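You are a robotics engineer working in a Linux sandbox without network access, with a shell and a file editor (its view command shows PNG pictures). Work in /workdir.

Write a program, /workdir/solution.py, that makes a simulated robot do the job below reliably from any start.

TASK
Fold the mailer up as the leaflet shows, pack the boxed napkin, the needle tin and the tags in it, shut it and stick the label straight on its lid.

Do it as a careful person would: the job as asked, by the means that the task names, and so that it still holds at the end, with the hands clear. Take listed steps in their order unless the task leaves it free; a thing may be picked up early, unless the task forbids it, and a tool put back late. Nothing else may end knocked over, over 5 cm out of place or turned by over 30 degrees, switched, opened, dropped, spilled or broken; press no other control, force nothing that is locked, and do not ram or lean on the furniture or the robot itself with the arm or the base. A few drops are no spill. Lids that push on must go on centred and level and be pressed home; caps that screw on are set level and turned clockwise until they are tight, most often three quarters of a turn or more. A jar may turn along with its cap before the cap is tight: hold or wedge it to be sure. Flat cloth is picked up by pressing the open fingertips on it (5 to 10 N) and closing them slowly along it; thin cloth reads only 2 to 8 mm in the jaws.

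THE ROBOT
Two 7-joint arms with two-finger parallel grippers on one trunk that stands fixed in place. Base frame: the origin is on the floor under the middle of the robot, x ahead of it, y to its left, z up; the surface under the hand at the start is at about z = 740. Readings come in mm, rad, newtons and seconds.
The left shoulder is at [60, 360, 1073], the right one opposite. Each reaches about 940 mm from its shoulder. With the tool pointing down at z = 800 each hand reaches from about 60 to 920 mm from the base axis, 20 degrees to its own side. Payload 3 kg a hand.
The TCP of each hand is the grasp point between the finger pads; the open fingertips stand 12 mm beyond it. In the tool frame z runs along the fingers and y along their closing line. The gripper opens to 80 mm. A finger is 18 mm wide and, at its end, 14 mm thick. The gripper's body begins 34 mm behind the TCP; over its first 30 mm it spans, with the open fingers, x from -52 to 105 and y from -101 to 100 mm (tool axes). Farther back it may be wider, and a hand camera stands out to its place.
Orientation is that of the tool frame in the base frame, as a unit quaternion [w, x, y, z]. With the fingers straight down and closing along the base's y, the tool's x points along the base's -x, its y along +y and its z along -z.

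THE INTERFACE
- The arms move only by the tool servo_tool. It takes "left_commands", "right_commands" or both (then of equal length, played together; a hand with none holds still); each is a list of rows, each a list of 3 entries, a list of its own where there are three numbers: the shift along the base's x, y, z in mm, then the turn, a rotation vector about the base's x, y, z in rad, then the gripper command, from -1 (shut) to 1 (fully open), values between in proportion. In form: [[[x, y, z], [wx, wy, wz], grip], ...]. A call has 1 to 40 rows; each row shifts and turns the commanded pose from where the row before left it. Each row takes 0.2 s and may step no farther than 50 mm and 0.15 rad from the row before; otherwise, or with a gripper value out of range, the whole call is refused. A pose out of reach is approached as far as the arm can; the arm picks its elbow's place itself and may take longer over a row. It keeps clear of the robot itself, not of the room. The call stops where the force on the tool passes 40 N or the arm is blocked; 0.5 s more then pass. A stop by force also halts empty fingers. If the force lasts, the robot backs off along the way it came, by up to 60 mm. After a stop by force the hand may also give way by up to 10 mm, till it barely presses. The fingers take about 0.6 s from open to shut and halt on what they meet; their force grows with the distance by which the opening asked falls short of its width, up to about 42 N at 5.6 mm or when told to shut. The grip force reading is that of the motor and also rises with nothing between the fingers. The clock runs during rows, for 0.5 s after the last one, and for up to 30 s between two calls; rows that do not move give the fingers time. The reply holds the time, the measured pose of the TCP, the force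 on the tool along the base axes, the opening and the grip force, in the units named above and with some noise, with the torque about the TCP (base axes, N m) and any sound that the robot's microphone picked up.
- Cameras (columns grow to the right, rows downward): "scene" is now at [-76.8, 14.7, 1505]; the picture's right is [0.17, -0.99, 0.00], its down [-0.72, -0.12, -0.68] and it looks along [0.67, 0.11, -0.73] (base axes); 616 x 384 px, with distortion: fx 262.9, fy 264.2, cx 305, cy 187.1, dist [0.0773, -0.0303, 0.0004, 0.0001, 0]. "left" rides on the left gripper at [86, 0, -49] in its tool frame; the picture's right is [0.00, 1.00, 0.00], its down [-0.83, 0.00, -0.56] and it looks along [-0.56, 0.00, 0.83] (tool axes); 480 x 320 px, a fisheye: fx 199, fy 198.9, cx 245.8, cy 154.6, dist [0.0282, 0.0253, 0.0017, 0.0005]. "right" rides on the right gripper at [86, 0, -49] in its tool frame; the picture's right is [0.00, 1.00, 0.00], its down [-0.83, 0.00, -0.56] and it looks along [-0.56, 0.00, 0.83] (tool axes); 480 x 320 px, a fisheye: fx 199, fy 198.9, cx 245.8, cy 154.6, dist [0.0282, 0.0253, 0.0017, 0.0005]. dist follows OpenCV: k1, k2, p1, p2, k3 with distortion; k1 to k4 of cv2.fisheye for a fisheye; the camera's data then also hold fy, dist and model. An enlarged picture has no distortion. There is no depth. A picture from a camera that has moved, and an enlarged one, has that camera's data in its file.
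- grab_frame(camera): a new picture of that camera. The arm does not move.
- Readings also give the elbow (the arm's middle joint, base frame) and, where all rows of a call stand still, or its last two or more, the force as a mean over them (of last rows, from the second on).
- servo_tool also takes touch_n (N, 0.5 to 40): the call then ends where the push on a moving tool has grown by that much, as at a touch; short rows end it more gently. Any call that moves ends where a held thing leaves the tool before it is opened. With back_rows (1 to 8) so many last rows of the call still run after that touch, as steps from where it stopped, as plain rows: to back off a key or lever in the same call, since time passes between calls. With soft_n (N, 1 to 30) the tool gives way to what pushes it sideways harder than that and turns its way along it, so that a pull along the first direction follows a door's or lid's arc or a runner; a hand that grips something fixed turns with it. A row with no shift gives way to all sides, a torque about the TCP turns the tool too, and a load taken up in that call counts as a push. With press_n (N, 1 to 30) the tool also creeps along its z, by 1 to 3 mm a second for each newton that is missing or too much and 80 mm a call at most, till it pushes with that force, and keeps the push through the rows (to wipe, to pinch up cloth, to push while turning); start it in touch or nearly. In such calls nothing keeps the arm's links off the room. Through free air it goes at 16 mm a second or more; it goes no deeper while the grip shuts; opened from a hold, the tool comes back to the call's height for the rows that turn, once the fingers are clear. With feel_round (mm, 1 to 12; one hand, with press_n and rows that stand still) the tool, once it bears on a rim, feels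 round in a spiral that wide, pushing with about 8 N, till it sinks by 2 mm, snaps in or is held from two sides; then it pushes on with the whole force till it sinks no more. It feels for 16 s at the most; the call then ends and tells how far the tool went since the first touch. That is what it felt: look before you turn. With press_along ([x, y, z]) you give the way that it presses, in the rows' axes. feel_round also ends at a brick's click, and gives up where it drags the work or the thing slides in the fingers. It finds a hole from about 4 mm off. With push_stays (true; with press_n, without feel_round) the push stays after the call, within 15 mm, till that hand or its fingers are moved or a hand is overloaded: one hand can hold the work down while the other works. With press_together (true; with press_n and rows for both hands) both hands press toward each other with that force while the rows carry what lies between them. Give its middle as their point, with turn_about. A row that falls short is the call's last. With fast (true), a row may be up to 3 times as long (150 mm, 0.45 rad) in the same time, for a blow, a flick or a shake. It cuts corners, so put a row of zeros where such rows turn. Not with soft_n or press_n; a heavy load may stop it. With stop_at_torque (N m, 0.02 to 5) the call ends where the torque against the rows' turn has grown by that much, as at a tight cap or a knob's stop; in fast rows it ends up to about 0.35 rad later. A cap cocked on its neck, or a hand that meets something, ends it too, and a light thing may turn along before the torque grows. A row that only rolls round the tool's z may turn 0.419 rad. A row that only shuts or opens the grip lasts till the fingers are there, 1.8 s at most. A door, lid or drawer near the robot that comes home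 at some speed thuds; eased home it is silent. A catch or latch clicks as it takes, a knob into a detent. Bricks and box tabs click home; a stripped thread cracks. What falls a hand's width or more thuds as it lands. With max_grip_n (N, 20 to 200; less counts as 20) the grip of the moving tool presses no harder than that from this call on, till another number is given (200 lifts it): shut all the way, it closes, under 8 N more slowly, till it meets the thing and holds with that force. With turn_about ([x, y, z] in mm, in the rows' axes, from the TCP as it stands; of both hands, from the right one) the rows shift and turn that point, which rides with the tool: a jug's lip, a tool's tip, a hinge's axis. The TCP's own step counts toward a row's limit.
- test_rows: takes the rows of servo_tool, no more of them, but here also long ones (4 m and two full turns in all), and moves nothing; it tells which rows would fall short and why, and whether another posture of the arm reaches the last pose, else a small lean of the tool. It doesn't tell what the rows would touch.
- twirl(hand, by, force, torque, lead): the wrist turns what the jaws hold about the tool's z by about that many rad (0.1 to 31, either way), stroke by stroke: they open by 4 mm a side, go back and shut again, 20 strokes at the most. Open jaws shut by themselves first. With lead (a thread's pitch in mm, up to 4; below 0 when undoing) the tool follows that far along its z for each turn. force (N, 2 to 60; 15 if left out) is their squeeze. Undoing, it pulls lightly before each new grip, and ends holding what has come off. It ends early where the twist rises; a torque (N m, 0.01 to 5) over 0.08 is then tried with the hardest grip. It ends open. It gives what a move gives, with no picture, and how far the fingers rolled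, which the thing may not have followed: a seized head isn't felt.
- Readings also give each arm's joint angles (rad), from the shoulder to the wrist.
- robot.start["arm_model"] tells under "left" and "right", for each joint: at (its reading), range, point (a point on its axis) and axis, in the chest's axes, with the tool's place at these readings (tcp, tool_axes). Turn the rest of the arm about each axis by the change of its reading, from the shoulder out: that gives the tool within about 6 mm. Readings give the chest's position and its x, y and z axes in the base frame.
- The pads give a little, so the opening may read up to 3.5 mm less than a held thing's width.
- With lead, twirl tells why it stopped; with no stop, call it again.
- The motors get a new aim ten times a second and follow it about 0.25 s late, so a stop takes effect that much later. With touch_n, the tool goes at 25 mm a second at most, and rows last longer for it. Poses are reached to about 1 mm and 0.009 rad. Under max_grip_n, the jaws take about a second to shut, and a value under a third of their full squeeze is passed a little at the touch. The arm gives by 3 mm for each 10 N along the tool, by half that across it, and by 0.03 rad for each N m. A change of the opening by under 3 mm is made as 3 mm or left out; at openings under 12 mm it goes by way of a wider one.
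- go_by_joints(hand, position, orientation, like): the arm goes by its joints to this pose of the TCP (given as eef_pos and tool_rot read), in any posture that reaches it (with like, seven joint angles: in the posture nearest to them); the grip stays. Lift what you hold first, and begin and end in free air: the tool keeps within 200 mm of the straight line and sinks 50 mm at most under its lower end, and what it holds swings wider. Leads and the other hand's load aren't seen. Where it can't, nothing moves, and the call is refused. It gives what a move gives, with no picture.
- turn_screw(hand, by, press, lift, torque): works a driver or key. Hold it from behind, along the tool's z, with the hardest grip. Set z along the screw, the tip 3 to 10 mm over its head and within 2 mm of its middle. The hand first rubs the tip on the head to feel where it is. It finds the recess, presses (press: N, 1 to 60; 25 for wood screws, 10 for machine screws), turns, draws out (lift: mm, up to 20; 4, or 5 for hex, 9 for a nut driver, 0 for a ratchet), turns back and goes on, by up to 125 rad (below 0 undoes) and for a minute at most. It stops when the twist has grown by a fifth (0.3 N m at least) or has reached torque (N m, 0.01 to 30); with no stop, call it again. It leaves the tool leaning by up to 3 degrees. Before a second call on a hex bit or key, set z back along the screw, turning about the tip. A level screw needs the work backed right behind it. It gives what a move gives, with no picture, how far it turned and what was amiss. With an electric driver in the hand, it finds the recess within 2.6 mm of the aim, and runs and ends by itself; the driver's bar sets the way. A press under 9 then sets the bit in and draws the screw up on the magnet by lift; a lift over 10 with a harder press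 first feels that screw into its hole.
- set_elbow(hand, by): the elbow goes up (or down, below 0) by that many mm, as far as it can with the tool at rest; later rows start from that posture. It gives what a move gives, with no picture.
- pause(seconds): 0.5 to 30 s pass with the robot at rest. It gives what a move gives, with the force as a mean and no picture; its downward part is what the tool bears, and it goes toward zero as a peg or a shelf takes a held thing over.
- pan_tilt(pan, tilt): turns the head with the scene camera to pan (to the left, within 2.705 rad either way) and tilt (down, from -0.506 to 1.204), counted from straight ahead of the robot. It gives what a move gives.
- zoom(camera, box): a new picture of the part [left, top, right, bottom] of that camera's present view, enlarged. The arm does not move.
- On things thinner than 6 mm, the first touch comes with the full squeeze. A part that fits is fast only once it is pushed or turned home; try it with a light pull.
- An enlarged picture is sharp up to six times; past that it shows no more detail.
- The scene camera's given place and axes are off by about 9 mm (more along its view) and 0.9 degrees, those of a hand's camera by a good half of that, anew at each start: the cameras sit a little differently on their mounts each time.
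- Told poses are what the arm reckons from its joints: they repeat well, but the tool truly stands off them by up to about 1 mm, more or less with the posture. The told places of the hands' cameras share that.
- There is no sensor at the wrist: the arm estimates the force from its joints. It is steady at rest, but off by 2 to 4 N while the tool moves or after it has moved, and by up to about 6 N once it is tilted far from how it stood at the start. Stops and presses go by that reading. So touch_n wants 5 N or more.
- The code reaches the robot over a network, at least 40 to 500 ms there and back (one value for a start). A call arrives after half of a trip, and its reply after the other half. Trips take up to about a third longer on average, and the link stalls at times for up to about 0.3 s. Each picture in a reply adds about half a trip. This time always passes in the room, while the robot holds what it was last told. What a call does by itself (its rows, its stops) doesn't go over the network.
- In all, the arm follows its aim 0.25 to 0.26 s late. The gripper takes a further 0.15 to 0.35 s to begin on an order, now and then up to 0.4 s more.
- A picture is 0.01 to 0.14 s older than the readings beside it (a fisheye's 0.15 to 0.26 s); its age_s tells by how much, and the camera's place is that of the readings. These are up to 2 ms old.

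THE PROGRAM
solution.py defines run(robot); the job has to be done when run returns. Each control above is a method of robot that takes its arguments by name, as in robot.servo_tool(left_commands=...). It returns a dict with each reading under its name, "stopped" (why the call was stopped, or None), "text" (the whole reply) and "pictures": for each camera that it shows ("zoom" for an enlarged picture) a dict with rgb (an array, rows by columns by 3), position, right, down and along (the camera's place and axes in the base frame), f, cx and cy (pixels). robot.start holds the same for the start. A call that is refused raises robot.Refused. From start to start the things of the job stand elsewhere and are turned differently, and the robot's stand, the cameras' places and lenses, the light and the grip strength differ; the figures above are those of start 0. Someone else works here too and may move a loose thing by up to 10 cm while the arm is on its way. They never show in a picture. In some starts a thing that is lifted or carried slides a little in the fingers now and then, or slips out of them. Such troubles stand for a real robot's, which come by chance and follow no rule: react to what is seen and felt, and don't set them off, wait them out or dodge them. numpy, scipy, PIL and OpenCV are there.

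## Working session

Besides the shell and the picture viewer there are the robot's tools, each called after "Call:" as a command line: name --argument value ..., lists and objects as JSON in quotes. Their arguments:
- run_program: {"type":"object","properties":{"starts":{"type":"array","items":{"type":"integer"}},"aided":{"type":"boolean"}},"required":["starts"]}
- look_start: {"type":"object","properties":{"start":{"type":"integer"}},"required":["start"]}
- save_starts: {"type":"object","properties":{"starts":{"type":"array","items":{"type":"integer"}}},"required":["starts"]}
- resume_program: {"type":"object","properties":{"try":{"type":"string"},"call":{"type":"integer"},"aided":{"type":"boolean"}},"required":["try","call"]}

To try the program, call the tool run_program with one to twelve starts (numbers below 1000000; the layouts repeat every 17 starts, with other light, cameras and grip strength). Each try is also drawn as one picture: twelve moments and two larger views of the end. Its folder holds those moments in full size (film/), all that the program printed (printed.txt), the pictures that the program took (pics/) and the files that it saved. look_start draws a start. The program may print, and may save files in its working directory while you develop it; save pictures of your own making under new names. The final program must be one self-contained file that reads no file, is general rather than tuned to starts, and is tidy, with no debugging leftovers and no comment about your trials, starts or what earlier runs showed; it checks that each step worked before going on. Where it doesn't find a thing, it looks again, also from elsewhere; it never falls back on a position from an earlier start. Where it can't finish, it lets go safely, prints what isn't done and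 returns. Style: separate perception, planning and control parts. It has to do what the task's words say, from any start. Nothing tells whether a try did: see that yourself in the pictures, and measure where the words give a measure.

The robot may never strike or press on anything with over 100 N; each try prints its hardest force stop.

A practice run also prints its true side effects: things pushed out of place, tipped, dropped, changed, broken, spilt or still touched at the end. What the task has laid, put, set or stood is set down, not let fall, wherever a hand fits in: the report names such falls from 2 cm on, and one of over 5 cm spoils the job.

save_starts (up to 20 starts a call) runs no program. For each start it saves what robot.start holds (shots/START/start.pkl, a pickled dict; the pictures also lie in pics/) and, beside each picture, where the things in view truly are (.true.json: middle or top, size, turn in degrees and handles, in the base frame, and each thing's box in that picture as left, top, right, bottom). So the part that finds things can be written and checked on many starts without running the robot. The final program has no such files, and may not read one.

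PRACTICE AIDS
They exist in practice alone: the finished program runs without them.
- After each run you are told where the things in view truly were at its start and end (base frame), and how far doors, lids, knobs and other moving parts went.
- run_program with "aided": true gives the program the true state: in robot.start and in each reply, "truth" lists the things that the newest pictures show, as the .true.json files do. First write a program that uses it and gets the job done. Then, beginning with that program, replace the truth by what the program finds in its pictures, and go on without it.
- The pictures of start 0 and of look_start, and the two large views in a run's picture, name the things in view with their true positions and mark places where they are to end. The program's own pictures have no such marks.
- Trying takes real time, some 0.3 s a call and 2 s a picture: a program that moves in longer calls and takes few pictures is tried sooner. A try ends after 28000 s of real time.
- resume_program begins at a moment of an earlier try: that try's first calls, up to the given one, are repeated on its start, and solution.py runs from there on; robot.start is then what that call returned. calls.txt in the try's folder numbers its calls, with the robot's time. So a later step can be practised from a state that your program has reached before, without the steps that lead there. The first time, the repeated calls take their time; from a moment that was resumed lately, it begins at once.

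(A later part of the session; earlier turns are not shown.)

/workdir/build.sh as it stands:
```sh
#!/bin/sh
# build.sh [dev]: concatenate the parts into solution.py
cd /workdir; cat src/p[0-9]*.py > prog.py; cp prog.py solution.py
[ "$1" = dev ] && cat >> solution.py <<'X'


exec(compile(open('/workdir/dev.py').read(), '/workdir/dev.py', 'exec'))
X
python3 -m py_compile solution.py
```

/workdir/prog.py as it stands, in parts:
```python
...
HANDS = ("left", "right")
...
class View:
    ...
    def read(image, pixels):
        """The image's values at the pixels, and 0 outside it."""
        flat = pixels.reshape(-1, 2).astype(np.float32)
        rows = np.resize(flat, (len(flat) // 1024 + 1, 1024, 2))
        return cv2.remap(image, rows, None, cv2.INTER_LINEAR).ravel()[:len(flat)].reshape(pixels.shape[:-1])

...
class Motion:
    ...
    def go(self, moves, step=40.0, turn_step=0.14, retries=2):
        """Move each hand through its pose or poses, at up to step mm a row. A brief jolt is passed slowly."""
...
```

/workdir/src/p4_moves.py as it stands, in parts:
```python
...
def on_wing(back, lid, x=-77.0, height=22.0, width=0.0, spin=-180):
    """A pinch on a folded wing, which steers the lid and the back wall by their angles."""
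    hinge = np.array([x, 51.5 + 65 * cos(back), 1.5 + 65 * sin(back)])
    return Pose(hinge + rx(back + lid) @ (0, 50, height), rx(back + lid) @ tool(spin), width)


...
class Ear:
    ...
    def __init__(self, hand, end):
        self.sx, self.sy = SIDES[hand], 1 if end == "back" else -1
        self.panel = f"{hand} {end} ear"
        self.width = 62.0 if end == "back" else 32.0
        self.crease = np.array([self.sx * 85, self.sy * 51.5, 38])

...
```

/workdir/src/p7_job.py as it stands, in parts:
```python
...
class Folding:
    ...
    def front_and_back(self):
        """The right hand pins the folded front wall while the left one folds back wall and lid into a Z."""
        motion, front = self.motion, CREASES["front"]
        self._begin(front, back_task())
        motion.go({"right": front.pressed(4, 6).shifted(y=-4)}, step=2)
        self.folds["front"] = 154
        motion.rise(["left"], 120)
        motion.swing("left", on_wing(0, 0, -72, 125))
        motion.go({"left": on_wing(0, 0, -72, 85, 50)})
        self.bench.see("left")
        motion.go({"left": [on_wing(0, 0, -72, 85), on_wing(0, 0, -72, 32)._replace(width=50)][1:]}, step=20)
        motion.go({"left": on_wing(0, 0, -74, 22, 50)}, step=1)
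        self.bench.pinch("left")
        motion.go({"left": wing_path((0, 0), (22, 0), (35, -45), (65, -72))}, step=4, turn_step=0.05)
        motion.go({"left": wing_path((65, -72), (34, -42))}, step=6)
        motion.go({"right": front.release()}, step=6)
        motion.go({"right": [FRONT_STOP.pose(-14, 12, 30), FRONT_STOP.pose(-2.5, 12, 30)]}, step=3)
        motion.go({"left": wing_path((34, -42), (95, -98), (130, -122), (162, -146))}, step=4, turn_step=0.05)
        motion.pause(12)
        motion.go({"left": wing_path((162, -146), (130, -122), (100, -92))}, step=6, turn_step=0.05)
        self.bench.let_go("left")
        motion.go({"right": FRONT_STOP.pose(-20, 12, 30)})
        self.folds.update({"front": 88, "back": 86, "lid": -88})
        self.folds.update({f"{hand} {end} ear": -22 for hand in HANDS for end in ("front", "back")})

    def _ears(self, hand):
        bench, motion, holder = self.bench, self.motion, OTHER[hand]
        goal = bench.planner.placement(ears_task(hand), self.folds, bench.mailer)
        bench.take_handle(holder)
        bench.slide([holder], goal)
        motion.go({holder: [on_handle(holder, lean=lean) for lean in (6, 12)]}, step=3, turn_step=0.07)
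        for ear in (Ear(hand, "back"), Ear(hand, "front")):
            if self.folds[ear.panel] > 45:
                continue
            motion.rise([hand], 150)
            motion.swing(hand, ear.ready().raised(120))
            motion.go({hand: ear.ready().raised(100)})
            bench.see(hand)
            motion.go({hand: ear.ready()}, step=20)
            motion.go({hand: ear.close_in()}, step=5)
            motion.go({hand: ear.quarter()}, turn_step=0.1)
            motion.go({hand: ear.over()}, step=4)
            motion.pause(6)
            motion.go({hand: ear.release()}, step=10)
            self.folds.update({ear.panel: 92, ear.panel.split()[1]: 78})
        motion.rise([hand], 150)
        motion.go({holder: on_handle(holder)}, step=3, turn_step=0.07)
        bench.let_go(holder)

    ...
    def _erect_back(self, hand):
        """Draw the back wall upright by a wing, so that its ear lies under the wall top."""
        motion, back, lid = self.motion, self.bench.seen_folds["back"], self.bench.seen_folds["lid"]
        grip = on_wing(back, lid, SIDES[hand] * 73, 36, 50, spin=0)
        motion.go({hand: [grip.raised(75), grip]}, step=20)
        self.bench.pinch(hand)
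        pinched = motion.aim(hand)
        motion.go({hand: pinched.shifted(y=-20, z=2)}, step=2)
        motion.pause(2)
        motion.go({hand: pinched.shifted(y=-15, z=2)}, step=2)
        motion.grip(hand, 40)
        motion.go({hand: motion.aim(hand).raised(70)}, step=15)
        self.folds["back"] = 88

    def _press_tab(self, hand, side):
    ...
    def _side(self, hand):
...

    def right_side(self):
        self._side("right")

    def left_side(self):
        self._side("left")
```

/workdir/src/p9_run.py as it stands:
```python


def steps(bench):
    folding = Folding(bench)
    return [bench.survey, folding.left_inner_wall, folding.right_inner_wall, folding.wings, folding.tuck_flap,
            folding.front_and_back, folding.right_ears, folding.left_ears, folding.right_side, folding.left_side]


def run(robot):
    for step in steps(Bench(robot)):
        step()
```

Call:
resume_program --try "081_start15" --call 210 --aided true

```text
start 15: the program ran to its end; ended at 759 s after 222 calls; force stops 2, the hardest at 40 N; side effects: mailer front is still touched; picture: runs/082_start15/film.png
truly, at the start (base frame, mm): mailer middle [498.0, 267.0, 741.0], turned -35.0 degrees; boxed napkin middle [609.0, -213.0, 754.0], turned -9.0 degrees; mailer inside top [500.0, 270.0, 743.0], turned -35.0 degrees; needle tin middle [547.0, -283.0, 754.0], turned -16.0 degrees; tags middle [641.0, -300.0, 754.0], turned -7.0 degrees; label middle [626.0, -119.0, 821.0], turned -11.0 degrees; mailer front wall middle [451.0, 198.0, 741.0], turned to 0.0 degrees (shut 90.0, open 0.0); mailer right front ear middle [540.0, 138.0, 741.0], turned to -0.0 degrees (shut 90.0, open 0.0); mailer right outer wall middle [598.0, 198.0,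 741.0], turned to -0.0 degrees (shut 90.0, open 0.0); mailer back wall middle [546.0, 336.0, 741.0], turned to -0.0 degrees (shut 90.0, open 0.0); mailer left front ear middle [363.0, 260.0, 741.0], turned to -0.0 degrees (shut 90.0, open 0.0); mailer left outer wall middle [399.0, 336.0, 741.0], turned to -0.0 degrees (shut 90.0, open 0.0); mailer right back ear middle [634.0, 274.0, 741.0], turned to 0.0 degrees (shut 90.0, open 0.0); mailer right wall top middle [627.0, 178.0, 741.0], turned to -0.0 degrees (shut 90.0, open 0.0); label feeder middle [635.0, -74.0, 783.0], turned -11.0 degrees; mailer left back ear middle [456.0, 396.0, 741.0], turned to 0.0 degrees (shut 90.0, open 0.0)
truly, at the end (base frame, mm): mailer middle [522.0, 211.0, 742.0], turned -93.0 degrees; boxed napkin middle [609.0, -213.0, 754.0], turned -9.0 degrees; mailer inside top [526.0, 211.0, 743.0], turned -93.0 degrees; needle tin middle [547.0, -283.0, 754.0], turned -16.0 degrees; tags middle [641.0, -300.0, 754.0], turned -7.0 degrees; label middle [626.0, -119.0, 821.0], turned -11.0 degrees; mailer left front ear middle [498.0, 296.0, 772.0], turned to 93.9 degrees (shut 90.0, open 0.0); mailer front wall middle [471.0, 213.0, 774.0], turned to 91.2 degrees (shut 90.0, open 0.0); mailer right lid wing middle [647.0, 130.0, 812.0], turned to 93.5 degrees (shut 90.0, open 0.0); mailer left back ear middle [567.0, 295.0, 779.0], turned to 88.4 degrees (shut 90.0, open 0.0); mailer left outer wall middle [527.0, 332.0, 742.0], turned to 0.1 degrees (shut 90.0, open 0.0); mailer left inner wall middle [529.0, 371.0, 774.0], turned to 84.7 degrees (shut 90.0, open 0.0); mailer left wall top middle [529.0, 368.0, 742.0], turned to 5.0 degrees (shut 90.0, open 0.0); mailer back wall middle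 [585.0, 208.0, 772.0], turned to 69.1 degrees (shut 90.0, open 0.0); mailer lid middle [645.0, 206.0, 789.0], turned to -85.1 degrees (shut 90.0, open 0.0); mailer right front ear middle [490.0, 131.0, 772.0], turned to 97.7 degrees (shut 90.0, open 0.0)
truly, parts that move: mailer front wall turns from 90 (shut) to 0 (open) degrees: 0 at the start, 0 to 156 on the way, 91.2 at the end; mailer right front ear turns from 90 (shut) to 0 (open) degrees: -0 at the start, -57.5 to 166.5 on the way, 97.7 at the end; mailer right outer wall turns from 90 (shut) to 0 (open) degrees: -0 at the start, -1.9 to 0.6 on the way, 0.3 at the end; mailer back wall turns from 90 (shut) to 0 (open) degrees: -0 at the start, -0.2 to 151.3 on the way, 69.1 at the end; mailer left front ear turns from 90 (shut) to 0 (open) degrees: -0 at the start, -57.5 to 159.2 on the way, 93.9 at the end; mailer left outer wall turns from 90 (shut) to 0 (open) degrees: -0 at the start, -1.9 to 1 on the way, 0.1 at the end; mailer right back ear turns from 90 (shut) to 0 (open) degrees: 0 at the start, -21.2 to 150.9 on the way, 86.6 at the end; mailer right wall top turns from 90 (shut) to 0 (open) degrees: -0 at the start, -1.2 to 19.6 on the way, 5.9 at the end
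== tuck_flap t424.5 r89 (479,194,-35) T67 lt6 lw102 rw104
   STOP _lift:1366 stopped in row 2 (left hand): the force on the tool passed its limit a
== front_and_back t540.8 r236 (482,197,-34) F93 B82 L-90 T67 li84 lfe-30 lbe-21 lw90 rfe-30
== right_ears t631.7 r348 (510,209,-62) F76 lt4 li85 lfe-29 lbe-18 lw90 ri84 rfe98 rbe87
== left_ears t716.5 r466 (501,230,-104) F75 li85 lfe94 lbe88 rt6 ri84 rfe98 rbe87 rw94
TROUBLE a pose was out of reach ['right_side:1521', '_side:1502', '_erect_back:1472', 'go:30', 'go:1092']
end F91 B69 L-85 T67 lt5 li85 lfe94 lbe88 lw90 rt6 ri84 rfe98 rbe87 rw94
```

```bash
cd /workdir && grep -v "^  \(touch_table\|bear_down\)" runs/082_start15/log.txt | cut -c1-190 | sed -n '30,200p'
```

```text
  _fold_over:1377        t412 l at(-1,206,42) lag(-1,6,3) F(1,11,4) w44 | T115 lt6 lw102 rw104
  _single:1390           t423 l at(0,251,28) lag(0,-1,1) F(-3,1,1) w44 | T67 lt6 lw102 rw104
== tuck_flap t424.5 r89 (479,194,-35) T67 lt6 lw102 rw104
==== begin front_and_back
  hover:1190             t427 l at(0,252,180) lag(0,0,1) F(1,1,0) w44 r at(0,142,179) lag(0,0,0) F(2,0,0) w50 | T67 li84 lw102 ri84 rw104
  hover:1196             t428 l at(-46,317,180) lag(0,0,1) F(-2,1,1) w44 r at(46,77,179) lag(0,0,0) F(0,1,1) w50 | T67 lw102 rt6 ri84 rw104
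  hover:1202             t433 r at(0,-134,176) lag(0,0,0) F(1,0,2) w47 l at(0,30,179) lag(0,0,0) F(-1,1,0) w50 | li84 lw102 rw104
  SEE see:1255 2 (479,194,-35) sup 251 mis 0.02 err[ 1.3 -0.8] yaw-0.2 li91/84 rw106/104 lw104/102
  approach:1210          t437 r at(1,-134,35) lag(1,0,0) F(2,0,0) w44 l at(0,30,41) lag(0,0,0) F(-1,-1,2) w50 | lw102
  SEE see:1255 2 (480,195,-35) sup 138 mis 0.02 err[ 1.1 -1.5] yaw-0.2 lw100/102
  approach:1212          t440 r at(0,-134,11) lag(0,0,1) F(0,1,0) w44 l at(0,30,17) lag(0,0,0) F(-2,0,2) w50 | lw102
  _lift:1359             t449 r at(0,-129,1) lag(0,-1,0) F(1,-1,-1) w44 | lw102
  _lift:1360             t451 r at(0,-125,1) lag(0,-4,0) F(0,-10,4) w44 | lw102
  _lift:1363             t452 r at(0,-124,1) lag(0,-4,0) F(1,-12,4) w44 | lw102
  _lift:1364             t454 r at(0,-118,30) lag(0,-4,-2) F(2,-11,-1) w44 | F20 B2 lw102
   ! _lift:1366 ['stopped in row 2 (left hand): the force on the tool passed its limit at 40 N (the readings are from after the stop); the commanded pose is now the mea']
   STOP _lift:1366 stopped in row 2 (left hand): the force on the tool passed its limit a
  _lift:1366             t460 r at(0,-133,7) lag(0,-1,-1) F(1,0,0) w44 | F4 lw102
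  _lift:1368             t462 r at(0,-129,1) lag(0,0,0) F(0,-1,0) w44 | F4 lw102
  _lift:1363             t465 r at(0,-124,1) lag(0,-4,0) F(1,-11,5) w44 | F4 lw102
  _lift:1364             t468 r at(0,-102,51) lag(0,-1,-1) F(3,-2,-1) w44 | F46 B3 lw102
  _lift:1366             t470 r at(1,-133,7) lag(1,0,0) F(1,2,1) w44 | F18 lw102
  _lift:1369             t473 r at(0,-72,42) lag(0,-1,-1) F(2,-5,-1) w44 | F69 B3 lw102
  _fold_over:1377        t478 r at(1,-16,29) lag(1,-3,3) F(-1,-14,8) w44 | F144 lfe-18 lw102 rfe-18
  front_and_back:1417    t479 r at(0,-13,26) lag(0,2,8) F(2,-4,13) w44 | F149 lfe-35 lw102 rfe-35
  front_and_back:1419    t481 l at(-3,29,123) lag(-1,0,-1) F(-2,1,-1) w50 | F151 lt6 li84 lfe-38 rfe-38
  front_and_back:1421    t483 l at(-72,166,75) lag(0,-1,1) F(0,0,0) w50 | F151 T67 lfe-39 lw102 rfe-39
  SEE see:1255 1 (482,197,-34) sup 102 mis 0.05 err[-0.  -0.9] yaw-0.8 lw95/102 T70/67 F153/151
  front_and_back:1423    t486 l at(-72,166,22) lag(0,0,1) F(-2,-2,3) w50 | F151 T67 lfe-39 lw102 rfe-39
  front_and_back:1424    t489 l at(-74,166,12) lag(0,-1,0) F(0,-1,1) w50 | F151 T67 lfe-39 lw102 rfe-39
  pinch:1302             t491 l at(-75,166,12) lag(-1,-1,0) F(-1,0,1) w3 | F151 T67 lfe-40 lw90 rfe-40
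  front_and_back:1426    t499 l at(-77,132,64) lag(0,2,0) F(-3,7,-1) w3 | F156 B56 L-58 T67 lfe-58 lw90 rfe-58
  front_and_back:1427    t501 l at(-78,155,40) lag(-1,-1,-1) F(0,-3,0) w3 | F154 B28 L-32 T67 lfe-53 lw90 rfe-53
  front_and_back:1428    t505 r at(0,-77,43) lag(0,0,-1) F(1,0,1) w44 | F93 B25 L-30 T67 lfe-30 lw90 rfe-30 rw103
  front_and_back:1429    t510 r at(-24,-62,6) lag(1,0,-1) F(2,-4,0) w44 | F93 B26 L-30 T67 lt6 lfe-30 lw89 rfe-30
  front_and_back:1430    t520 l at(-77,39,54) lag(0,4,9) F(-3,15,29) w3 | F108 B148 L-138 T67 lt6 li84 lfe-30 lbe-22 lw90
  front_and_back:1432    t536 l at(-78,87,82) lag(-1,-1,0) F(0,-1,0) w3 | F97 B98 L-98 T67 li84 lfe-30 lbe-21 lw90 rfe-30
  let_go:1307            t538 l at(-78,87,83) lag(-1,-1,0) F(0,-2,0) w40 | F94 B83 L-90 T67 li84 lfe-30 lbe-21 lw90 rfe-30
  let_go:1308            t539 l at(-78,81,128) lag(-1,-1,1) F(-1,-2,1) w40 | F93 B82 L-90 T67 lt6 lfe-30 lbe-21 lw90 rfe-30
  front_and_back:1434    t540 r at(-25,-78,7) lag(0,1,0) F(2,1,-2) w44 | F93 B82 L-90 T67 li84 lfe-30 lbe-21 lw90 rfe-30
== front_and_back t540.8 r236 (482,197,-34) F93 B82 L-90 T67 li84 lfe-30 lbe-21 lw90 rfe-30
==== begin right_ears
  hover:1190             t543 l at(-78,81,176) lag(-1,-1,0) F(0,0,-2) w40 r at(-25,-78,179) lag(0,1,-1) F(2,1,0) w44 | F93 B82 L-90 T67 li84 lfe-30 lbe-21 lw90 rfe-30 rw103
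  hover:1196             t544 l at(-123,147,177) lag(-1,-1,0) F(-1,-2,0) w40 r at(20,-145,178) lag(0,0,-1) F(2,0,0) w44 | F93 B82 L-90 T67 li84 lfe-30 lbe-21 lw90 rfe-30 rw103
  hover:1202             t553 l at(-160,0,175) lag(0,0,0) F(0,-1,2) w50 | F93 B82 L-90 T67 lt6 li84 lfe-30 lbe-21 lw90
  SEE see:1255 1 (482,196,-34) sup 208 mis 0.04 err[-0.2  0.8] yaw-0.3 li110/84 lw91/90 T68/67 F93/93 B82/82 L-90/-90 lfe-0/-30 lbe-18/-21
  approach:1210          t555 l at(-159,0,106) lag(1,0,0) F(0,0,3) w50 | F93 B82 L-90 T67 lt6 li84 lfe-30 lbe-21 lw90
  SEE see:1255 1 (484,196,-34) sup 163 mis 0.05 err[-2.   0.2] yaw-0.1 li116/84 lw81/90 T69/67 F76/93 B81/82 L-90/-90 lfe0/-30 lbe-22/-21
  approach:1212          t558 l at(-160,0,82) lag(-1,0,0) F(0,0,-1) w50 | F93 B82 L-90 T67 lt6 li84 lfe-30 lbe-21 lw90
  take_handle:1320       t559 l at(-160,0,36) lag(0,0,0) F(0,1,1) w50 | F93 B82 L-90 T67 lt6 li84 lfe-30 lbe-21 lw90
  pinch:1302             t561 l at(-160,0,36) lag(0,0,0) F(0,1,1) w3 | F93 B82 L-89 T67 lt5 li85 lfe-30 lbe-21 lw90
  slide:1313             t565 l at(-124,99,36) lag(0,0,0) F(0,0,2) w3 | F93 B81 L-88 T67 lt4 li86 lfe-30 lbe-21 lw90
  _ears:1443             t566 l at(-166,1,34) lag(0,1,3) F(0,1,14) w3 | F93 B81 L-88 T67 li78 lfe-30 lbe-21 lw90
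  _ears:1449             t570 r at(117,63,138) lag(0,0,0) F(1,0,1) w76 | L-88 li78 lfe-30 lbe-21 lw90 ri84 rbe-21 rw103
  SEE see:1255 1 (509,205,-62) sup 183 mis 0.01 err[-0.1  2.6] yaw0.2 li78/78 ri89/84 rw94/103 lw92/90 L-88/-88 lfe-22/-30 lbe-22/-21 rbe-18/-21
  _ears:1451             t574 r at(117,63,39) lag(0,0,1) F(-1,1,-1) w76 | li78 lfe-30 lbe-21 rt6 ri84 rbe-21 rw103
  _ears:1452             t576 r at(118,22,38) lag(1,0,0) F(1,3,0) w62 | li78 lfe-29 lbe-21 rt6 ri84 rfe-29
  _ears:1453             t581 r at(56,20,38) lag(1,0,0) F(5,2,2) w62 | F93 B93 li78 lfe-29 lbe-21 rbe90 rw96
  _ears:1454             t586 r at(25,47,38) lag(0,0,0) F(2,0,1) w62 | F92 B67 L-87 lo-2 li80 lfe-29 lbe-21 rbe151 rw94
  _ears:1456             t595 r at(55,19,38) lag(0,0,0) F(1,0,0) w62 | F92 B68 lo-2 li79 lfe-29 lbe-20 rfe-29 rbe90
  _ears:1447             t596 r at(55,19,150) lag(0,0,0) F(2,0,0) w62 | F92 B68 lo-2 li79 lfe-29 lbe-20 rfe-29 rbe87 rw94
  _ears:1449             t601 r at(117,-64,138) lag(0,0,0) F(2,1,0) w76 | lo-2 li79 lfe-29 lbe-20 lw90 ri84 rfe-29 rbe87
  SEE see:1255 1 (510,209,-62) sup 83 mis 0.09 err[1.  0.6] yaw-0.2 li90/79 ri90/84 lw95/90 lfe-22/-29 lbe-22/-20 rfe-28/-29 rbe89/87
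  _ears:1451             t604 r at(117,-64,38) lag(0,-1,0) F(1,0,1) w76 | lo-2 li79 lfe-29 lbe-20 rt6 ri84 rfe-29 rbe87
  _ears:1452             t606 r at(117,-46,38) lag(0,-1,0) F(1,0,0) w16 | lo-2 li79 lfe-29 lbe-20 rt6 ri84 rfe-6 rbe87
  _ears:1453             t610 r at(80,-20,38) lag(1,0,0) F(4,-1,0) w15 | F93 li80 lfe-29 lbe-18 ro-2 ri84 rfe89 rbe87
  _ears:1454             t616 r at(39,-47,38) lag(0,-1,0) F(2,1,1) w32 | F77 B77 li80 lfe-29 lbe-18 rfe166 rbe87
  _ears:1456             t624 r at(71,-20,38) lag(0,-1,0) F(2,1,1) w32 | F76 li79 lfe-29 lbe-18 ri84 rfe98 rbe87
  _ears:1458             t626 r at(71,-20,150) lag(0,-1,0) F(1,-1,-2) w32 | F76 li79 lfe-29 lbe-18 lw90 ri84 rfe98 rbe87
  _ears:1459             t627 l at(-160,1,36) lag(0,1,0) F(1,-2,0) w3 | F76 lt4 li85 lfe-29 lbe-18 lw90 ri84 rfe98 rbe87
  let_go:1307            t629 l at(-160,1,36) lag(0,1,0) F(1,-2,0) w40 | F76 lt4 li85 lfe-29 lbe-18 lw90 ri84 rfe98 rbe87
  let_go:1308            t631 l at(-159,1,81) lag(0,1,0) F(-1,0,0) w40 | F76 lt4 li85 lfe-29 lbe-18 lw90 ri84 rfe98 rbe87
== right_ears t631.7 r348 (510,209,-62) F76 lt4 li85 lfe-29 lbe-18 lw90 ri84 rfe98 rbe87
==== begin left_ears
  hover:1190             t634 l at(-159,0,175) lag(0,0,0) F(1,1,0) w40 r at(70,-20,175) lag(0,-1,0) F(1,0,-1) w32 | F76 B77 li85 lfe-29 lbe-18 lw90 ri84 rfe98 rbe87 rw94
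  hover:1196             t635 l at(-230,38,176) lag(0,1,1) F(-1,-2,1) w40 r at(141,-58,175) lag(0,-1,0) F(0,0,0) w32 | F76 lt4 li85 lbe-18 lw90 rt7 ri84 rfe98 rbe87
  hover:1202             t639 r at(160,0,175) lag(0,0,0) F(0,0,0) w50 | F76 B77 L-86 rt7 ri84 rfe98 rbe87 rw94
  SEE see:1255 1 (508,209,-62) sup 173 mis 0.02 err[1.3 1.2] yaw-0.0 ri90/84 rw98/94 F79/76 B77/77 L-86/-86 rfe83/98 rbe93/87
  approach:1210          t642 r at(159,0,106) lag(0,0,0) F(1,-1,0) w50 | F76 B77 L-86 rt7 ri84 rfe98 rbe87 rw94
  SEE see:1255 1 (508,210,-62) sup 119 mis 0.20 err[2.8 0.7] yaw0.2 ri90/84 rw84/94 F76/76 B76/77 L-86/-86 rfe85/98 rbe89/87
  approach:1212          t644 r at(160,0,81) lag(0,0,0) F(1,1,1) w50 | F76 B77 L-86 rt7 ri84 rfe98 rbe87 rw94
  take_handle:1320       t646 r at(160,0,36) lag(0,0,0) F(0,0,2) w50 | F76 B77 L-86 rt7 ri84 rfe98 rbe87 rw94
  pinch:1302             t648 r at(160,0,36) lag(0,0,0) F(0,1,2) w3 | F77 B77 L-86 rt6 ri84 rfe98 rbe87 rw94
  slide:1313             t651 r at(96,-106,36) lag(0,0,0) F(1,1,-2) w3 | F77 B76 L-86 rt6 ri83 rfe98 rbe87 rw94
  _ears:1443             t652 r at(165,0,34) lag(-1,0,3) F(0,2,6) w3 | F77 B76 L-86 ri77 rfe98 rbe87 rw94
  _ears:1449             t656 l at(-117,64,138) lag(0,0,0) F(1,0,0) w76 | L-86 li85 lbe-18 lw90 ri77 rfe98 rbe87 rw94
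  SEE see:1255 1 (501,233,-105) sup 156 mis 0.01 err[1.8 0.8] yaw-0.4 li88/85 ri79/77 rw92/94 lw91/90 L-87/-86 lbe-16/-18 rfe99/98 rbe87/87
  _ears:1451             t660 l at(-117,63,38) lag(0,0,0) F(0,1,1) w76 | lt4 li85 lbe-18 lw90 ri77 rfe98 rbe87
  _ears:1452             t662 l at(-117,22,38) lag(0,0,0) F(-2,-1,3) w62 | lt4 li85 lfe-28 ri77 rfe98 rbe87
  _ears:1453             t666 l at(-55,19,38) lag(0,-1,0) F(-1,-1,1) w62 | F77 B91 lbe87 lw90 ri77 rfe98 rbe87
  _ears:1454             t671 l at(-24,46,38) lag(0,0,0) F(-1,-2,1) w62 | F77 B59 L-86 lbe151 lw90 ri76 rfe98 rbe87
  _ears:1456             t680 l at(-56,19,38) lag(0,0,0) F(1,-1,1) w61 | F77 B67 lfe-28 lbe89 ri77 rfe98 rbe87
  _ears:1447             t681 l at(-55,19,150) lag(0,0,0) F(-1,-2,1) w61 | F77 B67 lbe89 lw90 ri77 rfe98 rbe87 rw94
  _ears:1449             t685 l at(-117,-64,138) lag(0,0,0) F(0,0,2) w76 | li85 lfe-28 lbe89 ri77 rfe98 rbe87 rw94
  SEE see:1255 1 (501,230,-104) sup 65 mis 0.06 err[-0.9 -0.6] yaw-0.8 li90/85 ri90/77 rw95/94 lfe11/-28 lbe93/89 rfe92/98 rbe92/87
  _ears:1451             t689 l at(-117,-63,38) lag(0,1,0) F(2,-1,-1) w76 | lt4 li85 lfe-28 lbe89 ri77 rfe98 rbe87
  _ears:1452             t692 l at(-118,-45,38) lag(-1,0,0) F(0,-3,1) w16 | lt4 li85 lfe-4 lbe89 ri77 rfe98 rbe87
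  _ears:1453             t696 l at(-79,-20,38) lag(-1,0,0) F(-2,-1,2) w16 | F93 lt4 li85 lfe89 lbe89 ri77 rfe98
  _ears:1454             t701 l at(-39,-46,39) lag(0,0,0) F(2,0,1) w32 | F68 B67 lfe159 lbe89 ri77 rfe98 rbe87
  _ears:1456             t709 l at(-71,-20,38) lag(0,0,0) F(0,0,1) w32 | F75 li85 lfe94 lbe89 ri77 rfe98 rbe87
  _ears:1458             t711 l at(-71,-19,150) lag(0,1,0) F(1,-1,1) w32 | F75 li85 lfe94 lbe88 ri78 rfe98 rbe87 rw94
  _ears:1459             t712 r at(160,0,36) lag(0,0,0) F(1,2,1) w3 | F75 li85 lfe94 lbe88 rt6 ri84 rfe98 rbe87 rw94
  let_go:1307            t714 r at(159,0,36) lag(0,0,0) F(1,2,1) w40 | F75 li85 lfe94 lbe88 rt6 ri84 rfe98 rbe87 rw94
  let_go:1308            t715 r at(159,0,82) lag(0,0,1) F(0,1,1) w40 | F75 li85 lfe94 lbe88 rt6 ri84 rfe98 rbe87 rw94
== left_ears t716.5 r466 (501,230,-104) F75 li85 lfe94 lbe88 rt6 ri84 rfe98 rbe87 rw94
==== begin right_side
  hover:1190             t718 l at(-71,-19,174) lag(0,0,-1) F(-1,-1,1) w32 r at(159,0,175) lag(0,0,0) F(0,2,-1) w40 | F75 B68 li85 lfe94 lbe88 rt6 ri84 rfe98 rbe87
  hover:1196             t720 l at(-149,-39,174) lag(-1,0,-1) F(2,-1,0) w32 r at(237,20,176) lag(0,0,1) F(1,1,0) w40 | F75 lt4 li85 lfe94 lbe88 lw90 rt6 ri84 rbe87
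  hover:1202             t725 l at(-160,0,175) lag(0,0,0) F(0,-1,2) w50 | F75 B68 L-86 T67 lt4 li85 lfe94 lbe88 lw90
  SEE see:1255 1 (500,230,-104) sup 184 mis 0.06 err[-1.9  1.5] yaw-0.3 li107/85 lw90/90 T73/67 F78/75 B64/68 L-83/-86 lfe84/94 lbe89/88
  approach:1210          t727 l at(-160,-1,106) lag(0,-1,0) F(0,0,1) w50 | F75 B68 L-86 lt4 li85 lfe94 lbe88 lw90 rfe98
  SEE see:1255 1 (501,229,-103) sup 103 mis 0.06 err[-2.6  0.3] yaw-0.7 li91/85 lw86/90 F76/75 B69/68 L-88/-86 lfe100/94 lbe89/88 rfe92/98
  approach:1212          t730 l at(-159,0,81) lag(0,0,0) F(1,-2,2) w50 | F75 B68 L-86 lt4 li85 lfe94 lbe88 lw90 rfe98
  take_handle:1320       t731 l at(-159,0,36) lag(0,0,0) F(0,-2,0) w50 | F75 B68 L-86 lt4 li85 lfe94 lbe88 lw90 rfe98
  pinch:1302             t733 l at(-160,0,36) lag(0,0,0) F(0,-2,0) w3 | F75 B68 L-86 lt5 li85 lfe94 lbe88 lw90 rfe98
  slide:1313             t735 l at(-144,-6,36) lag(-1,0,0) F(-1,-2,1) w3 | F75 B68 L-86 lt5 li85 lfe94 lbe88 lw90 rfe98
  let_go:1307            t737 l at(-160,0,36) lag(-1,0,0) F(-1,-2,1) w40 | F75 B68 L-86 lt5 li85 lfe94 lbe88 lw90 rfe98
  let_go:1308            t738 l at(-160,-1,81) lag(0,-1,0) F(1,-1,0) w40 | F75 B68 L-86 lt5 li85 lfe94 lbe88 lw90 rfe98
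  hover:1190             t740 l at(-160,0,175) lag(0,0,0) F(0,-3,1) w40 | F75 B68 L-86 T67 lt5 li85 lfe94 lbe88 lw90
  hover:1202             t745 r at(160,22,175) lag(0,0,0) F(1,0,0) w50 l at(-81,-68,187) lag(0,0,0) F(-1,0,2) w50 | F75 li85 lfe94 lbe88 rt6 ri84 rfe98 rbe87 rw94
  SEE see:1255 2 (522,211,-93) sup 297 mis 0.03 err[0.5 1.2] yaw-0.5 li91/85 ri91/84 rw95/94 F78/75 lfe94/94 lbe94/88 rfe83/98 rbe91/87
  approach:1210          t748 r at(160,22,122) lag(0,0,0) F(0,2,2) w50 l at(-82,-68,119) lag(0,0,0) F(-2,-2,0) w50 | F75 li85 lfe94 lbe88 rt6 ri84 rfe98 rbe87
  SEE see:1255 2 (522,211,-93) sup 223 mis 0.09 err[0.8 1.1] yaw-0.3 li92/85 ri92/84 F78/75 lfe92/94 lbe94/88 rfe82/98 rbe90/87
  approach:1212          t751 r at(160,22,98) lag(0,0,0) F(0,3,0) w50 l at(-81,-68,94) lag(0,0,0) F(-1,0,0) w50 | F75 li85 lfe94 lbe88 rt6 ri84 rfe98 rbe87
  _side:1496             t752 l at(-48,-59,45) lag(0,0,-1) F(-2,-1,1) w50 | F75 li85 lfe94 lbe88 rt6 ri84 rfe98 rbe87
  _side:1497             t754 l at(-48,-51,46) lag(0,0,0) F(-1,-1,2) w3 | F91 li85 lfe94 lbe88 rt6 ri84 rfe98 rbe87
  pinch:1302             t755 l at(-48,-51,46) lag(0,0,0) F(-2,-1,1) w3 | F91 li85 lfe94 lbe88 rt6 ri84 rfe98 rbe87
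  _side:1499             t756 l at(-48,-51,45) lag(0,0,2) F(-1,-1,6) w3 | F91 li85 lfe94 lbe88 rt6 ri84 rfe98 rbe87
   ! _erect_back:1472 ['right hand out of reach, approached as far as the arm can: row 8 (row 8: the arm is stretched; short by 8.0 mm and 0.017 rad)']
  _erect_back:1472       t759 r at(78,122,145) lag(0,0,0) F(1,1,0) w50 | F91 B69 L-85 lt5 li85 lfe94 lbe88 rfe98 rw94
TROUBLE a pose was out of reach ['right_side:1521', '_side:1502', '_erect_back:1472', 'go:30', 'go:1092']
end F91 B69 L-85 T67 lt5 li85 lfe94 lbe88 lw90 rt6 ri84 rfe98 rbe87 rw94
```

View /workdir/runs/082_start15/film.png

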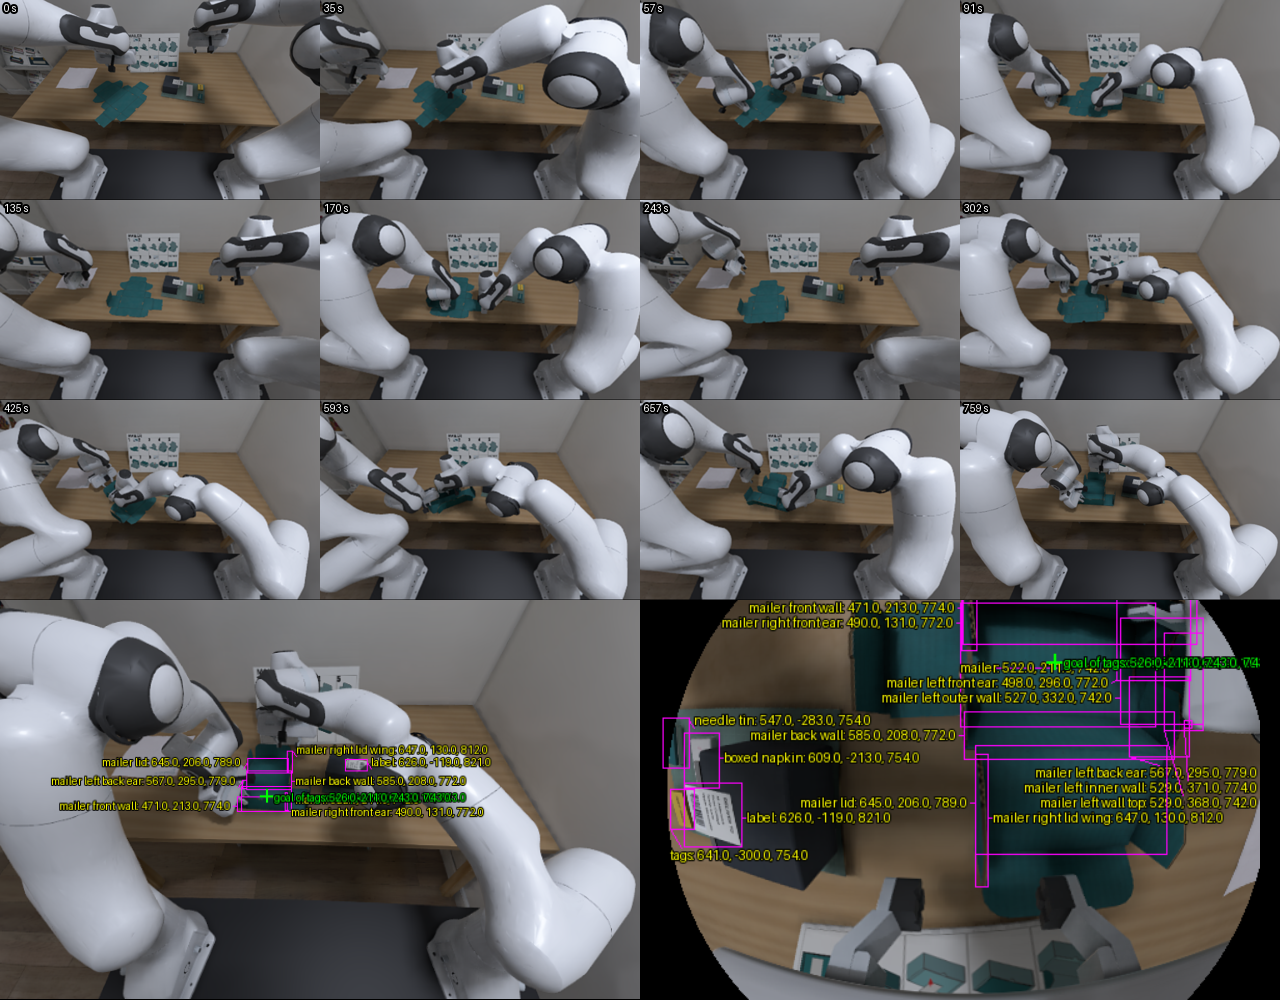

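```bash
cd /workdir && python3 - <<'E'
p='src/p9_run.py'; s=open(p).read()
s=s.replace("folding.right_side, folding.left_side]","folding.left_side, folding.right_side]")
open(p,'w').write(s)
p='src/p7_job.py'; s=open(p).read()
s=s.replace('''    def right_side(self):
        self._side("right")

    def left_side(self):
        self._side("left")
''','''    def left_side(self):
        self._side("left")

    def right_side(self):
        self._side("right")
''')
s=s.replace('''ear.panel.split()[1]: 78})''','''ear.wall: ear.wall_rest})''')
s=s.replace('''        motion.go({"left": [on_wing(0, 0, -72, 85), on_wing(0, 0, -72, 32)._replace(width=50)][1:]}, step=20)''','''        motion.go({"left": on_wing(0, 0, -72, 32, 50)}, step=20)''')
s=s.replace('''        self.folds.update({"front": 88, "back": 86, "lid": -88})
        self.folds.update({f"{hand} {end} ear": -22 for hand in HANDS for end in ("front", "back")})''','''        self.folds.update({"front": 92, "back": 82, "lid": -88, "left wing": 90})
        self.folds.update({f"{hand} {end} ear": angle for hand in HANDS for end, angle in (("front", -28), ("back", -21))})''')
s=s.replace('''        self.folds["back"] = 88
''','''        self.folds["back"] = 85
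''')
open(p,'w').write(s)
p='src/p4_moves.py'; s=open(p).read()
s=s.replace('''        self.panel = f"{hand} {end} ear"
''','''        self.panel, self.wall, self.wall_rest = f"{hand} {end} ear", end, 69 if end == "back" else 76
''')
open(p,'w').write(s)
E
echo '{"stop":"right_side"}' > cfg.json; ./build.sh dev; grep pause runs/082_start15/calls.txt | tail -12
```

```text
357 631.7 s pause
363 640.1 s pause
366 642.8 s pause
375 657.3 s pause
381 677.7 s pause
386 686.5 s pause
392 707.4 s pause
398 716.5 s pause
404 725.7 s pause
407 728.3 s pause
419 746.2 s pause
423 749.1 s pause
```

Call:
resume_program --try "082_start15" --call 398 --aided true

```text
start 15: the program ran to its end; ended at 929 s after 114 calls; force stops 1, the hardest at 40 N; side effects: none; picture: runs/083_start15/film.png
truly, at the start (base frame, mm): mailer middle [498.0, 267.0, 741.0], turned -35.0 degrees; boxed napkin middle [609.0, -213.0, 754.0], turned -9.0 degrees; mailer inside top [500.0, 270.0, 743.0], turned -35.0 degrees; needle tin middle [547.0, -283.0, 754.0], turned -16.0 degrees; tags middle [641.0, -300.0, 754.0], turned -7.0 degrees; label middle [626.0, -119.0, 821.0], turned -11.0 degrees; mailer front wall middle [451.0, 198.0, 741.0], turned to 0.0 degrees (shut 90.0, open 0.0); mailer right front ear middle [540.0, 138.0, 741.0], turned to -0.0 degrees (shut 90.0, open 0.0); mailer right outer wall middle [598.0, 198.0, 741.0], turned to -0.0 degrees (shut 90.0, open 0.0); mailer back wall middle [546.0, 336.0, 741.0], turned to -0.0 degrees (shut 90.0, open 0.0); mailer left front ear middle [363.0, 260.0, 741.0], turned to -0.0 degrees (shut 90.0, open 0.0); mailer left outer wall middle [399.0, 336.0, 741.0], turned to -0.0 degrees (shut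 90.0, open 0.0); mailer right back ear middle [634.0, 274.0, 741.0], turned to 0.0 degrees (shut 90.0, open 0.0); mailer right wall top middle [627.0, 178.0, 741.0], turned to -0.0 degrees (shut 90.0, open 0.0); label feeder middle [635.0, -74.0, 783.0], turned -11.0 degrees; mailer left back ear middle [456.0, 396.0, 741.0], turned to 0.0 degrees (shut 90.0, open 0.0)
truly, at the end (base frame, mm): mailer middle [522.0, 210.0, 741.0], turned -92.0 degrees; boxed napkin middle [609.0, -213.0, 754.0], turned -9.0 degrees; mailer inside top [526.0, 210.0, 743.0], turned -92.0 degrees; needle tin middle [547.0, -283.0, 754.0], turned -16.0 degrees; tags middle [641.0, -300.0, 754.0], turned -7.0 degrees; label middle [626.0, -119.0, 821.0], turned -11.0 degrees; mailer right wall top middle [519.0, 125.0, 806.0], turned to 93.1 degrees (shut 90.0, open 0.0); mailer left wall top middle [525.0, 295.0, 807.0], turned to 82.1 degrees (shut 90.0, open 0.0); mailer left inner wall middle [525.0, 292.0, 776.0], turned to 97.2 degrees (shut 90.0, open 0.0); mailer left outer wall middle [525.0, 299.0, 774.0], turned to 89.6 degrees (shut 90.0, open 0.0); mailer right inner wall middle [519.0, 129.0, 774.0], turned to 86.3 degrees (shut 90.0, open 0.0); mailer right outer wall middle [519.0, 122.0, 774.0], turned to 89.6 degrees (shut 90.0, open 0.0); mailer right back ear middle [548.0, 124.0, 773.0], turned to 89.4 degrees (shut 90.0, open 0.0); mailer right front ear middle [490.0, 126.0, 772.0], turned to 89.5 degrees (shut 90.0, open 0.0); mailer front wall middle [471.0, 212.0, 774.0], turned to 90.6 degrees (shut 90.0, open 0.0); mailer right lid wing middle [620.0, 131.0, 833.0], turned to 93.5 degrees (shut 90.0, open 0.0)
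truly, parts that move: mailer front wall turns from 90 (shut) to 0 (open) degrees: 0 at the start, 0 to 156 on the way, 90.6 at the end; mailer right front ear turns from 90 (shut) to 0 (open) degrees: -0 at the start, -57.5 to 166.5 on the way, 89.5 at the end; mailer right outer wall turns from 90 (shut) to 0 (open) degrees: -0 at the start, -1.9 to 90.4 on the way, 89.6 at the end; mailer back wall turns from 90 (shut) to 0 (open) degrees: -0 at the start, -0.1 to 151.3 on the way, 88.6 at the end; mailer left front ear turns from 90 (shut) to 0 (open) degrees: -0 at the start, -57.5 to 159.2 on the way, 89.5 at the end; mailer left outer wall turns from 90 (shut) to 0 (open) degrees: -0 at the start, -1.9 to 90.4 on the way, 89.6 at the end; mailer right back ear turns from 90 (shut) to 0 (open) degrees: 0 at the start, -21.2 to 150.9 on the way, 89.4 at the end; mailer right wall top turns from 90 (shut) to 0 (open) degrees: -0 at the start, -0 to 94.6 on the way, 93.1 at the end
   STOP _side:1512 stopped in row 9 (left hand): the held thing left the tool; the comman
== left_side t830.5 r222 (532,210,-89) F91 lo90 lt84 li95 lfe90 lbe89 lw90 ri84 rfe98 rbe86
   STOP _side:1512 stopped in row 9 (right hand): the held thing left the tool; the comma
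== right_side t929.1 r380 (521,210,-92) F91 lo90 lt82 li97 lfe90 ro90 rt93 ri86 rfe90 rbe89
end F91 B89 L-88 T66 lo90 lt82 li97 lfe90 lbe90 lw90 ro90 rt93 ri86 rfe90 rbe89 rw94
```

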